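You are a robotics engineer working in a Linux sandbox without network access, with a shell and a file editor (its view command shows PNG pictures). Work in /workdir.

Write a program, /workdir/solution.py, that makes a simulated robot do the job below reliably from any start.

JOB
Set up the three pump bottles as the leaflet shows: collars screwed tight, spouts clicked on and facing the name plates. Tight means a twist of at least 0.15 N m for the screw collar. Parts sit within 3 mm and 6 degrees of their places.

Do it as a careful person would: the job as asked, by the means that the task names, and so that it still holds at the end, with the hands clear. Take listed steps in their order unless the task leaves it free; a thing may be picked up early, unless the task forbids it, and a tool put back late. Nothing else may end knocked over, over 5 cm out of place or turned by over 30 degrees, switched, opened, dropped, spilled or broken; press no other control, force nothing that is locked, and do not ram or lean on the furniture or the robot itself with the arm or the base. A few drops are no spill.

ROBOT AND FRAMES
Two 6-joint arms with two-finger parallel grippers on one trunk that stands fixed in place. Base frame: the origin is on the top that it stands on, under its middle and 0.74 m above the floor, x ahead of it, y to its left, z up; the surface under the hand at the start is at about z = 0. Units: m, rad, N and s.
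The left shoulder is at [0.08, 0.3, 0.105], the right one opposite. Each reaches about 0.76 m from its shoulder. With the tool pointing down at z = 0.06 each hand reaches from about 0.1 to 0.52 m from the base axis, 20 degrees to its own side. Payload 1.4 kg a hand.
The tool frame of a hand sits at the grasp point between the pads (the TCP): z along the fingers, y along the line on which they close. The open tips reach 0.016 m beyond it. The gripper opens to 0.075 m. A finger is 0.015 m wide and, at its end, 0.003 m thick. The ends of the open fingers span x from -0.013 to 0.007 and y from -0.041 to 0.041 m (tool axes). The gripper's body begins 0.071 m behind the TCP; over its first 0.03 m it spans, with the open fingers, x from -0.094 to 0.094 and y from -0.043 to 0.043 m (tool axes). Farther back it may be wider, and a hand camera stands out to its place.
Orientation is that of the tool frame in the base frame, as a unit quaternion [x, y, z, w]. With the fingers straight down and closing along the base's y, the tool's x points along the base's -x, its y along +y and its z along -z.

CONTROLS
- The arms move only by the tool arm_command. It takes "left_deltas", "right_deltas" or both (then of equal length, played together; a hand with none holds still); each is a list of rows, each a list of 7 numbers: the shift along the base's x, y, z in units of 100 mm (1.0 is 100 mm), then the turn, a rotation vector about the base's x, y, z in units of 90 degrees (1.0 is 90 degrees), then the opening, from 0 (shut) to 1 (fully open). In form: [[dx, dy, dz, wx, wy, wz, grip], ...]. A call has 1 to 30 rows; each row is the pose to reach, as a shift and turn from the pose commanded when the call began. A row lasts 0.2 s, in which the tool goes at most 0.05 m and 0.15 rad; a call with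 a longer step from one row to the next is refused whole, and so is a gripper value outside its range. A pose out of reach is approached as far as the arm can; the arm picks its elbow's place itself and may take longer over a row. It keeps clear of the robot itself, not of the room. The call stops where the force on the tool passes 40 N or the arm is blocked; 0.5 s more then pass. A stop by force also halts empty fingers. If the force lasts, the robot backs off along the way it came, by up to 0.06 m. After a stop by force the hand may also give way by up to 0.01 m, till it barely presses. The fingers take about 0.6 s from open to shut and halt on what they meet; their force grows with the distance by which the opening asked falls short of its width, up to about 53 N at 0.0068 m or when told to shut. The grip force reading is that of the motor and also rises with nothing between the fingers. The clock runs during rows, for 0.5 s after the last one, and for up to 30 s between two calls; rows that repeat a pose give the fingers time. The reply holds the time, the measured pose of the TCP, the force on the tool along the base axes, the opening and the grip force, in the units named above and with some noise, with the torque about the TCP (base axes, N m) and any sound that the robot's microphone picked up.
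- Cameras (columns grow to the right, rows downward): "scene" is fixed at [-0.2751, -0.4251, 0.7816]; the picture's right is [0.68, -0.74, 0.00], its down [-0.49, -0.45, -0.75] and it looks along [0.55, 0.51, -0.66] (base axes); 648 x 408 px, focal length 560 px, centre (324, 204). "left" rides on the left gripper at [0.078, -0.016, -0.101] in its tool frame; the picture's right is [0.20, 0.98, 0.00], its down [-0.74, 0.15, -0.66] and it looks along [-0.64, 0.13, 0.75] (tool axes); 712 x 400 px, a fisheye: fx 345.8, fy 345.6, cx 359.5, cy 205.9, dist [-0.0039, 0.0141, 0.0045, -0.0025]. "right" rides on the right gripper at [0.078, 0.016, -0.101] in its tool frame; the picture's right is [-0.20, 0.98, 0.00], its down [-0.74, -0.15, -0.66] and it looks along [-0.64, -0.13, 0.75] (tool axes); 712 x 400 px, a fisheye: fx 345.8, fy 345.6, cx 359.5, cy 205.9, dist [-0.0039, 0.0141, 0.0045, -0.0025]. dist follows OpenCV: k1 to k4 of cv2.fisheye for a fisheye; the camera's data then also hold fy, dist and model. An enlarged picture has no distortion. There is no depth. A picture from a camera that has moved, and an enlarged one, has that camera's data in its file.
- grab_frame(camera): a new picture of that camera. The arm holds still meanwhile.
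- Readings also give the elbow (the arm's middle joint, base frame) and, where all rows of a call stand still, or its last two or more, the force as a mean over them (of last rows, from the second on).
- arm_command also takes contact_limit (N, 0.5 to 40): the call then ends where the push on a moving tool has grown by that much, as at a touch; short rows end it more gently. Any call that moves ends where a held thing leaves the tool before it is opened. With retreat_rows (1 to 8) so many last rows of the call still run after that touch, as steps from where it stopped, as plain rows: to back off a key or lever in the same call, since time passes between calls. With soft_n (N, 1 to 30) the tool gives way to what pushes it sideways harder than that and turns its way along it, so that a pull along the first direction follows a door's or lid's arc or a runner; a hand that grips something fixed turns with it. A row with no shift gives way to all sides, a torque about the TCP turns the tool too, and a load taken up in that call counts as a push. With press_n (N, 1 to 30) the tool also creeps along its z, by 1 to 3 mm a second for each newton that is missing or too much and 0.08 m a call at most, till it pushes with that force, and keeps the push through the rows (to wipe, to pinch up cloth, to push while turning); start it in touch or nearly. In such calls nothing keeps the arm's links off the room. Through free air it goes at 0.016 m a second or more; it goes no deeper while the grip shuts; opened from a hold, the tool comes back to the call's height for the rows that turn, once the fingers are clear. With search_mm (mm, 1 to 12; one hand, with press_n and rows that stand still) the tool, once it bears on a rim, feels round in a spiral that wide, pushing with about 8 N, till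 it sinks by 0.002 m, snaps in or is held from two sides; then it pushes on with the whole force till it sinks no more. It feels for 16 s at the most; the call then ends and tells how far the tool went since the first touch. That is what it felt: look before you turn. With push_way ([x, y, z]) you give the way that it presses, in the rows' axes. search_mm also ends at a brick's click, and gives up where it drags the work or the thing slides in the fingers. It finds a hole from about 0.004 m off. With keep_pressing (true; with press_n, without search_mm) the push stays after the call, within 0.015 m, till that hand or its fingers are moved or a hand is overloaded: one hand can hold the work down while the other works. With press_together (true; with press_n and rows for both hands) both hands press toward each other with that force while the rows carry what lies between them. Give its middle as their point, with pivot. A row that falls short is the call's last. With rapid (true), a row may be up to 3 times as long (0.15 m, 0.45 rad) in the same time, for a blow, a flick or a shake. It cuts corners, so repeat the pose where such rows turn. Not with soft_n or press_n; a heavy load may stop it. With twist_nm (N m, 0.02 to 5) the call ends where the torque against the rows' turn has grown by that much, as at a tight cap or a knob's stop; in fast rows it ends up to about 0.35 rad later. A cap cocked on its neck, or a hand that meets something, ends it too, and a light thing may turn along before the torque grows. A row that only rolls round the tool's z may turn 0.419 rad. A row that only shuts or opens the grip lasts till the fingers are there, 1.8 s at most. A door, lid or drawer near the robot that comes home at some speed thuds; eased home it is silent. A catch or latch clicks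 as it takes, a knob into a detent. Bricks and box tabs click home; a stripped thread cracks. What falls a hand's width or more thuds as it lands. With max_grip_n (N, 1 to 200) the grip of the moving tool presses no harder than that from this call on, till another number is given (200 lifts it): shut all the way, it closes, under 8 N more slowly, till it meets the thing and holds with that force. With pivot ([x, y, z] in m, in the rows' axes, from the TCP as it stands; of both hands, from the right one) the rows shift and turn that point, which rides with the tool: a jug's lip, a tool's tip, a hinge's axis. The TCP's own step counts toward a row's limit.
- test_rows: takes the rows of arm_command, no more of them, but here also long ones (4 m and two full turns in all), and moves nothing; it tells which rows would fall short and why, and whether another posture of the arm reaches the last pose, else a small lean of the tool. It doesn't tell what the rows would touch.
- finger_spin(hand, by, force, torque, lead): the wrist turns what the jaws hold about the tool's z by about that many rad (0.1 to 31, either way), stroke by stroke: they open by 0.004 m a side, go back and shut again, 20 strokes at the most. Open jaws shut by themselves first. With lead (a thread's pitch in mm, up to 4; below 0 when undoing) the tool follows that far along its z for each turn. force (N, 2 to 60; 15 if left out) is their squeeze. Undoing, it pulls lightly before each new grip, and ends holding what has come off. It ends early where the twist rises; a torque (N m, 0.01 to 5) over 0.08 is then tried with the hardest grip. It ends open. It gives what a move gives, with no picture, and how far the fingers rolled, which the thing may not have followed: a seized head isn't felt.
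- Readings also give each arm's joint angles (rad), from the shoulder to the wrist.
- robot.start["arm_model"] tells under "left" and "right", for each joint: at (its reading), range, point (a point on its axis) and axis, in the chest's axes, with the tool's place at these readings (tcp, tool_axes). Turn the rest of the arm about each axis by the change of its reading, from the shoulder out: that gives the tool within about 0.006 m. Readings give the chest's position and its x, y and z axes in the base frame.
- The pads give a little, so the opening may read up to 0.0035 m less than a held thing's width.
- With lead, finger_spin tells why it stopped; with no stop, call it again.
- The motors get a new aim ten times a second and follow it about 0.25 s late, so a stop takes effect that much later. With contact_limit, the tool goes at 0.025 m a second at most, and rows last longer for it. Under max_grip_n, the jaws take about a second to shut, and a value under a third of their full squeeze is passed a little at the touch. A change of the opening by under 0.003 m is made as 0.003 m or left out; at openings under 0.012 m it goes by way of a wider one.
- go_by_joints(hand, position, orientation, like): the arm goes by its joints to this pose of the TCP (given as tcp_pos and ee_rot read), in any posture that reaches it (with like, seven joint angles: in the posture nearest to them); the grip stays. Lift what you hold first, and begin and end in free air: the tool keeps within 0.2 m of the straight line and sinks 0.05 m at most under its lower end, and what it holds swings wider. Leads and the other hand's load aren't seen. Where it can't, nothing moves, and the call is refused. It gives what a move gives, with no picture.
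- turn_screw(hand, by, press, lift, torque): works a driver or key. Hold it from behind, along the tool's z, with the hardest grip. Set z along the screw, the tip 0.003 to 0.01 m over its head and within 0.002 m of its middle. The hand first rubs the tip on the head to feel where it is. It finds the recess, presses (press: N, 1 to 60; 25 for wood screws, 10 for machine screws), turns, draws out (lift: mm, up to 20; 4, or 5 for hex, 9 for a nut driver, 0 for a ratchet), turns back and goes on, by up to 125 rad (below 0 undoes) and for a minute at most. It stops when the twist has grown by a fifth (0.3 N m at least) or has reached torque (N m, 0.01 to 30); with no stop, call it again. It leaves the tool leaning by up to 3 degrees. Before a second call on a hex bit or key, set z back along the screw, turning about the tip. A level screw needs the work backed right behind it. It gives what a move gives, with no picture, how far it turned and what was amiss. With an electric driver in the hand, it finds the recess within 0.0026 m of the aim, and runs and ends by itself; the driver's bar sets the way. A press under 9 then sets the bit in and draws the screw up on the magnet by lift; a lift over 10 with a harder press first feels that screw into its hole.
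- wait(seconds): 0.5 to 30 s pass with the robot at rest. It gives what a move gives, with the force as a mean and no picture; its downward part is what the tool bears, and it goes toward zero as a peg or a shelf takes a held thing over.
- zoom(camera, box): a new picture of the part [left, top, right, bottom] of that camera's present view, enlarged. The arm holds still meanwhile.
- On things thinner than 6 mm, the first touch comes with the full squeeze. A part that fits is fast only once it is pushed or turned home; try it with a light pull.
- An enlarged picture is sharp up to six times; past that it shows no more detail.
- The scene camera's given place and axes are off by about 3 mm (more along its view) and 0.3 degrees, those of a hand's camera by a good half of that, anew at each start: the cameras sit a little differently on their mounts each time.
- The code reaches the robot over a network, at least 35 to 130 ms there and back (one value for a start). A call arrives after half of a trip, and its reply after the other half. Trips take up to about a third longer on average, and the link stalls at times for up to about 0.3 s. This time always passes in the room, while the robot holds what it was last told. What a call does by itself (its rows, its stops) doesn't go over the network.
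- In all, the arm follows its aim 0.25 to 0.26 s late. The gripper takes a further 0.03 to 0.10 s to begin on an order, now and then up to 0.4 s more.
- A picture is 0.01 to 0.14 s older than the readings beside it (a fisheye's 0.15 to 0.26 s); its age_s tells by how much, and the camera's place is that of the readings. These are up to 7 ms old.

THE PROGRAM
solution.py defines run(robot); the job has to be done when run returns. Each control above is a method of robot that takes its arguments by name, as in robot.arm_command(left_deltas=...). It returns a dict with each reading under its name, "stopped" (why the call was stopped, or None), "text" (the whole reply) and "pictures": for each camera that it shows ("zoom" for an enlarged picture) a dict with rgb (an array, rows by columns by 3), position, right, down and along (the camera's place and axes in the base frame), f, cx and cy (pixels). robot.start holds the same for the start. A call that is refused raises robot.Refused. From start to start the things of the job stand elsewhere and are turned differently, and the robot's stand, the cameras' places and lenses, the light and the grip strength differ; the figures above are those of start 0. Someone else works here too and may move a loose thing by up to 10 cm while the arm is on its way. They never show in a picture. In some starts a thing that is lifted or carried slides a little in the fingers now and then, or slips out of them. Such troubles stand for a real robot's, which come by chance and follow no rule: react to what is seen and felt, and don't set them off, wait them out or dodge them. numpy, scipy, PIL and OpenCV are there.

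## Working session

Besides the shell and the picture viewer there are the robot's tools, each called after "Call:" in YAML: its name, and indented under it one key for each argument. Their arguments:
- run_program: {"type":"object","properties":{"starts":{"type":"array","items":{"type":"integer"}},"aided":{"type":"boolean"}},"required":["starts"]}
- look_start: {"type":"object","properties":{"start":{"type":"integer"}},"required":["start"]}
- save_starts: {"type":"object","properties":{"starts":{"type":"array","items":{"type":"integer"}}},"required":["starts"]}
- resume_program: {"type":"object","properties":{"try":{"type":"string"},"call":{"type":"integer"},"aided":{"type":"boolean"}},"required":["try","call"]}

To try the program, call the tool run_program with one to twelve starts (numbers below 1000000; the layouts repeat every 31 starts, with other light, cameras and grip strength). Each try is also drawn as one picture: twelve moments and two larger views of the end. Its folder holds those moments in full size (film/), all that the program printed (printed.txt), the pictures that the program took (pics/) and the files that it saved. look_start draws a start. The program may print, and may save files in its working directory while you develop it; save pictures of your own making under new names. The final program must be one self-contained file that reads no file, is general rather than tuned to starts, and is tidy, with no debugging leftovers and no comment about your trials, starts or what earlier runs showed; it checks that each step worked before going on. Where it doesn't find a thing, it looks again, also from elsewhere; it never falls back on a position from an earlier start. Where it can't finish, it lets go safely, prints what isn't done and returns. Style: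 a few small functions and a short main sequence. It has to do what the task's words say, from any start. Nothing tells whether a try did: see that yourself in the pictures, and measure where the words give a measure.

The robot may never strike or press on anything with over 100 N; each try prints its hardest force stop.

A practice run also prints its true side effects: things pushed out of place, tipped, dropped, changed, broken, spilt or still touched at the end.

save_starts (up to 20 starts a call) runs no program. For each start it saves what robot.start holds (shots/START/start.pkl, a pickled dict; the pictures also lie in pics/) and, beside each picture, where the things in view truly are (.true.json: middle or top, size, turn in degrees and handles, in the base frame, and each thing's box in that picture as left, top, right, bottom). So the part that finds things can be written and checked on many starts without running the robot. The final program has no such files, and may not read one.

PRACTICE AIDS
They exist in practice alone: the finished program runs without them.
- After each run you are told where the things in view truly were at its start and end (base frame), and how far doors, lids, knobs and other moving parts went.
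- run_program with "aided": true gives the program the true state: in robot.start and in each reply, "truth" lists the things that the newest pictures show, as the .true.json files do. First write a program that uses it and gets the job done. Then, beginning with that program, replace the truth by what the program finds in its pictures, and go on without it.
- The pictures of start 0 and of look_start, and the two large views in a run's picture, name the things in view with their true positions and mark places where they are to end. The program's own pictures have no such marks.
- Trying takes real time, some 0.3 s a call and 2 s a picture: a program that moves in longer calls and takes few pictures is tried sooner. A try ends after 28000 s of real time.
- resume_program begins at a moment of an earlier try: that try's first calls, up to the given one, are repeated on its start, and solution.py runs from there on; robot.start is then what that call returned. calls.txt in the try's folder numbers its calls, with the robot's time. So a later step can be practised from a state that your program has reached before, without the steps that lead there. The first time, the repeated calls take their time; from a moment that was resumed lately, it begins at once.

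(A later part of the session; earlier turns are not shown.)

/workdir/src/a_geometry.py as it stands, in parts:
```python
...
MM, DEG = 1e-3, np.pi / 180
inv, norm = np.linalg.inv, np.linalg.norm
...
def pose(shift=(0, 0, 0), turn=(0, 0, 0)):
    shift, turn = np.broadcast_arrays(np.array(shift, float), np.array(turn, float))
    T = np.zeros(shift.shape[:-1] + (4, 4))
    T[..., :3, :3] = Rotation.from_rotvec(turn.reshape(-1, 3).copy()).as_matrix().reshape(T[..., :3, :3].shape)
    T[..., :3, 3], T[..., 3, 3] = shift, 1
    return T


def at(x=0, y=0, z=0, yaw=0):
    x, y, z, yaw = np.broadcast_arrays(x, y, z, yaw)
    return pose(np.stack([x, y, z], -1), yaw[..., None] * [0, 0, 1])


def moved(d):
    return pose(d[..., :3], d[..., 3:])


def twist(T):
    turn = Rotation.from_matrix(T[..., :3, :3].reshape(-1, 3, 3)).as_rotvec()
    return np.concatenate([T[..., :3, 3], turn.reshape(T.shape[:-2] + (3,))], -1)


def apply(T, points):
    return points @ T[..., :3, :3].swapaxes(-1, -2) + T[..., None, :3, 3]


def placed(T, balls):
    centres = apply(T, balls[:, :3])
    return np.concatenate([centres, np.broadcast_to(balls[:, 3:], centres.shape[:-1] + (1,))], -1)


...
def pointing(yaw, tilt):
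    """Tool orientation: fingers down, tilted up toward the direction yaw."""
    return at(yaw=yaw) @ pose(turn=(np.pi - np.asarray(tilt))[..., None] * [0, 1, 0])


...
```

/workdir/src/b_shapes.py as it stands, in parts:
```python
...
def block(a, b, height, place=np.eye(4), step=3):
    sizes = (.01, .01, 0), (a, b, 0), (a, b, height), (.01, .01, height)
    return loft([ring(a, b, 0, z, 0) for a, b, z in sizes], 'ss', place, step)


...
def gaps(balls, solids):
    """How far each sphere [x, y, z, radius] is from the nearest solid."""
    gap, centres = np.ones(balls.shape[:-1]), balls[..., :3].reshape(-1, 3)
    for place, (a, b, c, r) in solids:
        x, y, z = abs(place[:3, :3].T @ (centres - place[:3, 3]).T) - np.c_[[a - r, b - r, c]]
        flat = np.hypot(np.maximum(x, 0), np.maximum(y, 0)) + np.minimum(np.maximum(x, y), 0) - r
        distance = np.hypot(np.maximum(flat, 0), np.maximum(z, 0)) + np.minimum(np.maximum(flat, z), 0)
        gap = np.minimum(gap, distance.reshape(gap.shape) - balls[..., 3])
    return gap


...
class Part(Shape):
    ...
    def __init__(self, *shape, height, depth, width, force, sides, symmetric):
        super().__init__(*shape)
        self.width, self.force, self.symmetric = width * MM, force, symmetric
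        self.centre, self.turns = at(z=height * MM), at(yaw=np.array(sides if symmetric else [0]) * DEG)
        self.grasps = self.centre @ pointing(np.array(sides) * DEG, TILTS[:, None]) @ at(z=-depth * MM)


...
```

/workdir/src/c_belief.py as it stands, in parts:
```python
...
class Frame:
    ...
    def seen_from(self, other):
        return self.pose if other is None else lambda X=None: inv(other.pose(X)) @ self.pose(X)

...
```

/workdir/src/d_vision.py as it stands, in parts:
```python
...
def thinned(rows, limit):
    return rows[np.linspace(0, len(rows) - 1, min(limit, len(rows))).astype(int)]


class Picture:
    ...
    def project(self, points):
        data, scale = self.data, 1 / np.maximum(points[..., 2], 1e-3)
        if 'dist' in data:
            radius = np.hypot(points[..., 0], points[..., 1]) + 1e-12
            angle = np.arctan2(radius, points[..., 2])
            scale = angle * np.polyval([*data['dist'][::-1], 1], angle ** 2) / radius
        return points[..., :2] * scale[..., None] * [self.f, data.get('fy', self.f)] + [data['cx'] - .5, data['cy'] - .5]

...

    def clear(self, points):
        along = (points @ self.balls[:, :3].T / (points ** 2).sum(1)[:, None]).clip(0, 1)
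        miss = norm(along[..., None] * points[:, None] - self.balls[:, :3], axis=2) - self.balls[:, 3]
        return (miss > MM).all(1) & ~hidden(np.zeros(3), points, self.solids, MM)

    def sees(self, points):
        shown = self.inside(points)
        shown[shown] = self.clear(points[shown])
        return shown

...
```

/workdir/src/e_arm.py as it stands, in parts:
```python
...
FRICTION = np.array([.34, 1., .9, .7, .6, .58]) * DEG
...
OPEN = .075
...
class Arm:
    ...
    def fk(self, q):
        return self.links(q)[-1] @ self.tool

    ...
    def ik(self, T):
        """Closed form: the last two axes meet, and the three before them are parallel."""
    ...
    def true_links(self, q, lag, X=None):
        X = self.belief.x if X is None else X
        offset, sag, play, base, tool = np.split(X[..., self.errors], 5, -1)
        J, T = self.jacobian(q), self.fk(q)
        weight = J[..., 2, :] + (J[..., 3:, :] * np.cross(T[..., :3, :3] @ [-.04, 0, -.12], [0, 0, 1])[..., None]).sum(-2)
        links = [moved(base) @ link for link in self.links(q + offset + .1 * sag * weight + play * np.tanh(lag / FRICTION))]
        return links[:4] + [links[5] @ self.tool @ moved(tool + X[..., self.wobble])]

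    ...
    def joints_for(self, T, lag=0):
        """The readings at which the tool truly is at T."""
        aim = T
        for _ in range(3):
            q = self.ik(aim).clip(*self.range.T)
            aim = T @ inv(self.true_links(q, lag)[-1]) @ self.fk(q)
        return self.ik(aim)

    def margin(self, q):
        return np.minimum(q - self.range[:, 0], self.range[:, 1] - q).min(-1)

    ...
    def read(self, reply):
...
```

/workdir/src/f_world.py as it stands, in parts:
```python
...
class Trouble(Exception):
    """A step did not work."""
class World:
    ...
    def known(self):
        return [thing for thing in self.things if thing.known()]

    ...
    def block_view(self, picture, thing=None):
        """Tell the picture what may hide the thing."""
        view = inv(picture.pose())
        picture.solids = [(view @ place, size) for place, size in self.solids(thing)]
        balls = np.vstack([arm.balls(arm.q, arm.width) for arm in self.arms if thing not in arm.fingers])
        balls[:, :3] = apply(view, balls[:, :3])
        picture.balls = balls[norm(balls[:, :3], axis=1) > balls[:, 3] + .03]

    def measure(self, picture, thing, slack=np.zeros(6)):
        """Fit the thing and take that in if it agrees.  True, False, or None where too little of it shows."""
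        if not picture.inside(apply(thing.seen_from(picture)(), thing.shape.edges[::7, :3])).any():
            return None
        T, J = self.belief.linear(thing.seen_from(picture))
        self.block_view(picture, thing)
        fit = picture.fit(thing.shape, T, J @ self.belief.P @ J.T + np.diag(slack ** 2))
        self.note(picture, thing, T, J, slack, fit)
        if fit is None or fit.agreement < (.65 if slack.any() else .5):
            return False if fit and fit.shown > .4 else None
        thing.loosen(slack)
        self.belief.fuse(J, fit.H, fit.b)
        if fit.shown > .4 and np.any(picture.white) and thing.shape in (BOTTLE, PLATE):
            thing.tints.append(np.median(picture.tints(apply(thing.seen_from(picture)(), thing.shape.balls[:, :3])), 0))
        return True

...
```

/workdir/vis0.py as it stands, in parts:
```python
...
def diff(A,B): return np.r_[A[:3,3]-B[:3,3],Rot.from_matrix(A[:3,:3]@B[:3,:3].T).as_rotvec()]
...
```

```bash
cd /workdir && python3 - <<'EOF'
p='src/d_vision.py'; s=open(p).read()
s=s.replace('''    def clear(self, points):
''','''    def block(self, view, solids, balls):
        """Take note of what may hide things."""
        balls = placed(view, balls)
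        self.solids = [(view @ place, size) for place, size in solids]
        self.balls = balls[norm(balls[:, :3], axis=1) > balls[:, 3] + .03]

    def clear(self, points):
''')
open(p,'w').write(s)
p='src/f_world.py'; s=open(p).read()
a=s.index('        """Tell the picture what may hide the thing."""'); b=s.index('    def measure')
s=s[:a]+'''        balls = np.vstack([arm.balls(arm.q, arm.width) for arm in self.arms if thing not in arm.fingers])
        picture.block(inv(picture.pose()), self.solids(thing), balls)

'''+s[b:]
open(p,'w').write(s)
p='src/b_shapes.py'; s=open(p).read()
s=s.replace('''    for place, (a, b, c, r) in solids:
        x, y, z''','''    low, high = centres.min(0), centres.max(0)
    for place, (a, b, c, r) in solids:
        if norm(place[:3, 3] - place[:3, 3].clip(low, high)) > norm([a, b, c]) + .07:
            continue
        x, y, z''')
s=s.replace("self.width, self.force, self.symmetric = width * MM, force, symmetric","self.width, self.gape, self.force, self.symmetric = width * MM, (width + 18) * MM, force, symmetric")
open(p,'w').write(s)
p='src/a_geometry.py'; s=open(p).read()
s=s.replace('''def apply(T, points):''','''def raised(T, height):
    return at(z=height) @ T


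def line(poses):
    """Closely spaced poses on the straight lines through these."""
    return np.vstack([a @ moved(np.linspace(0, 1, 16)[:, None] * twist(inv(a) @ b)) for a, b in zip(poses, poses[1:])])


def resampled(rows, lengths, fractions):
    """The polyline through the rows, whose pieces have these lengths, at fractions of its whole length."""
    marks = np.r_[0, np.cumsum(lengths + 1e-9)]
    return np.array([np.interp(fractions * marks[-1], marks, column) for column in rows.T]).T


def apply(T, points):''')
open(p,'w').write(s)
p='src/e_arm.py'; s=open(p).read()
s=s.replace('''    def margin(self, q):''','''    def lags(self, path):
        """How far the command must run ahead of each posture on the path, against the joints' friction."""
        anchor, lags = path[0], [(self.command - self.q).clip(*self.lead)]
        for q in path[1:]:
            turning = abs(q - anchor) > .12 * DEG
            lags.append(np.where(turning, np.where(q > anchor, self.lead[1], self.lead[0]), lags[-1]))
            anchor = np.where(turning, q, anchor)
        return np.array(lags)

    def strides(self, path):
        """The length of each piece of the path, as a share of the most that one row may do."""
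        T = self.fk(path)
        steps = twist(inv(T[:-1]) @ T[1:])
        return np.maximum(norm(steps[:, :3], axis=1) / .05, norm(steps[:, 3:], axis=1) / .15)

    def margin(self, q):''')
open(p,'w').write(s)
EOF
cat > src/g_motion.py <<'EOF'
# ---------------------------------------------------------------- moving without touching

PARKED = np.array([-1, -.3, 1.7, 1.2, np.pi / 2, 0])
BACK = .055


class Mover(World):
    def take_in(self, reply):
        self.reply = reply
        for arm in self.arms:
            arm.read(reply)

    def jump(self, arm, q):
        """Go by the joints, which also makes the commanded pose known."""
        T = arm.fk(q)
        orientation = Rotation.from_matrix(T[:3, :3]).as_quat().tolist()
        self.take_in(self.robot.go_by_joints(hand=arm.name, position=T[:3, 3].tolist(), orientation=orientation))
        arm.command = q

    def unfold(self):
        """Both hands rise out of their start, open, and go out of the way."""
        rows = np.c_[np.linspace(.125, 1, 8)[:, None] ** [1, 1, 1, 1, 2, 1] * [0, 0, 1.3, 0, -.4, 0], np.ones(8)].tolist()
        self.take_in(self.robot.arm_command(left_deltas=rows, right_deltas=rows))
        for arm in self.arms:
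            self.jump(arm, PARKED)

    def send(self, arm, commands, **options):
        """Play joint commands, one to a row."""
        for part in np.array_split(commands, (len(commands) + 23) // 24):
            start, T = arm.fk(arm.command), arm.fk(part)
            turns = twist(T @ inv(start))[:, 3:] / (90 * DEG)
            rows = np.c_[(T - start)[:, :3, 3] * 10, turns, np.full(len(part), arm.opening / OPEN)].tolist()
            self.take_in(self.robot.arm_command(**{arm.name + '_deltas': rows}, **options))
            arm.command = part[-1]
            if self.reply['stopped']:
                reason = self.reply['stopped']
                self.jump(arm, arm.q)
                raise Trouble(reason)

    def drive(self, arm, path, speed=.85, free=True):
        """Make the readings follow a closely spaced path.  In free air, learn the friction from it."""
        lags, strides = arm.lags(path), arm.strides(path)
        count = int(strides.sum() / speed) + 3
        pace = np.cumsum(np.minimum(np.arange(count) + 1, count - np.arange(count)).clip(0, 3))
        commands = np.vstack([arm.command, resampled(path + lags, strides, pace / pace[-1]).clip(*arm.range.T)])
        while (long := np.flatnonzero(arm.strides(commands) > .98)).size:
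            commands = np.insert(commands, long + 1, (commands[long] + commands[long + 1]) / 2, 0)
        self.send(arm, commands[1:])
        for joint, lag in enumerate(arm.command - arm.q):
            steady = path[np.flatnonzero(np.r_[True, lags[1:, joint] != lags[-1, joint]])[-1]:, joint]
            if free and np.ptp(steady) > .8 * DEG and abs(lag - lags[-1, joint]) < FRICTION[joint]:
                arm.lead[int(steady[-1] > steady[0]), joint] = lag

    def glide(self, arm, *poses, via=(), speed=.4, free=True):
        """Bring the tool truly along straight lines through the poses."""
        lead_in = np.linspace(arm.q, via[0], 2)[:0] if len(via) else np.zeros((0, 6))
        tools = line(poses if len(via) else (arm.pose(),) + poses)
        path = arm.joints_for(tools)
        if arm.margin(path).min() < 0:
            raise Trouble('out of reach')
        lead_in = np.linspace(arm.q, path[0], 16 if len(via) else 1)
        lags = arm.lags(np.vstack([lead_in, path]))[len(lead_in):]
        path = arm.joints_for(tools, lags)
        self.drive(arm, np.vstack([np.linspace(arm.q, path[0], len(lead_in)), path]), speed, free)

    def obstacles(self, arm, *without):
        other = self.arms[arm is self.arms[0]]
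        limbs = other.balls(other.q, other.width)[:40]
        return self.solids(arm.held, *without) + [(pose(ball[:3]), ball[[3, 3, 3, 3]]) for ball in limbs]

    @staticmethod
    def crowding(arm, q, width, solids, room, load=()):
        """For each posture, how far things intrude on the room wanted around the arm, and the least gap."""
        balls = arm.balls(q, width, load)
        own, moving = balls[..., None, :7:2, :], balls[..., 5:, :]
        gap = np.minimum(gaps(moving, solids), moving[..., 2] - moving[..., 3])
        to_own = norm(moving[..., 12:, None, :3] - own[..., :3], axis=-1) - own[..., 3]
        gap[..., 12:] = np.minimum(gap[..., 12:], to_own.min(-1) - moving[..., 12:, 3] - .01)
        size = moving[..., 3].clip(0, .02)
        return (np.maximum(1 - gap / (room + size), 0) ** 2).sum(-1), (gap - .2 * size).min(-1)

    def travel(self, arm, goal):
        """Go to a posture by the best of many routes, with the other arm parked."""
        other = self.arms[arm is self.arms[0]]
        if goal is not PARKED and norm(other.q - PARKED) > .2:
            self.travel(other, PARKED)
        load = [placed(arm.held.seen_from(arm)(), arm.held.shape.balls)] if arm.held else []
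        solids, best = self.obstacles(arm), (np.inf, 0, None)
        lifts = np.array(list(itertools.product([0, .12, .3, .55], repeat=2)))[..., None] * [0, -1, 0, 0, 0, 0]
        for spread in 0, .15, .3, .3, .5, .5:
            vias = (np.array([arm.q, goal]) + lifts + self.rng.normal(0, spread, lifts.shape)).clip(*(arm.range + [.03, -.03]).T)
            routes = [np.array([arm.q, *pair, goal]) for pair in vias]
            lengths = np.array([norm(np.diff(route, axis=0) * [1.5, 1.5, 1.5, 1, 1, .7], axis=1) for route in routes])
            paths = np.array([resampled(*both, np.linspace(0, 1, 91)) for both in zip(routes, lengths)])
            crowd, gap = self.crowding(arm, paths[:, 2::3], max(arm.width, arm.opening), solids, .018, load)
            costs = lengths.sum(1) * (1 + 2 * crowd.mean(1)) + 1000 * np.maximum(.003 - gap.min(1), 0)
            best = min(best, *zip(costs, gap.min(1), paths), key=lambda route: route[0])
            if best[1] > .003:
                break
        if best[1] < -.004:
            raise Trouble('no clear way')
        self.drive(arm, best[2])

    def view(self, arms, points):
        """Send one of the arms to where its camera sees the points best, and return that arm."""
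        options = []
        for arm in arms:
            reach, swing, height, roll, tilt = self.rng.uniform([.1, -2, .16, -1.5, -.3], [.5, 2, .3, 1.5, .7], (3000, 5)).T
            q = arm.ik(at(*arm.points[0, :2], yaw=swing) @ at(reach, 0, height) @ pointing(roll, tilt))
            q, lens = q[arm.margin(q) > .1], self.lenses[arm.name]
            views = inv(arm.true_links(q, 0)[-1] @ arm.camera.rest)
            spots = apply(views, thinned(points, 200))
            worth = np.minimum(1, .35 / norm(spots, axis=-1)) ** 2 * (abs(lens.project(spots) - [356, 160]) < [290, 130]).all(-1)
            ranked = np.argsort(-worth.sum(1))[:120]
            ranked = ranked[self.crowding(arm, q[ranked], OPEN, self.obstacles(arm), .02)[1] > .04]
            for k in ranked[:30]:
                lens.block(views[k], self.solids(), arm.balls(q[k], OPEN))
                options.append(((worth[k] * lens.sees(spots[k])).sum(), arm, q[k]))
        _, arm, q = max(options, key=lambda option: option[0])
        arm.opening = OPEN
        self.travel(arm, q)
        return arm

    def ease(self, arm, thing, tools, rise):
        """The cost of gripping or releasing the thing at each tool pose; infinite where the arm can't."""
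        stops = [tools @ at(z=-BACK), tools @ at(z=-BACK / 3), tools, raised(tools, rise / 2), raised(tools, rise)]
        q = arm.joints_for(np.stack(stops, -3))
        margin, costs = arm.margin(q).min(-1), np.full(tools.shape[:-2], np.inf)
        good = margin > 3 * DEG
        if good.any():
            crowd, gap = self.crowding(arm, q[good], thing.shape.gape, self.obstacles(arm, thing), .006)
            tilt, reach = np.arccos(-tools[good, 2, 2].clip(-1, 1)), norm(tools[good, :2, 3] - arm.points[0, :2], axis=-1)
            costs[good] = np.where(gap.min(-1) > 0, .3 * crowd.sum(-1) + 2 * tilt ** 2 + 4 * reach ** 2
                                   + 2 * np.maximum(1 - margin[good] / .25, 0) ** 2, np.inf)
        return costs


EOF
```

```text
(no output)
```

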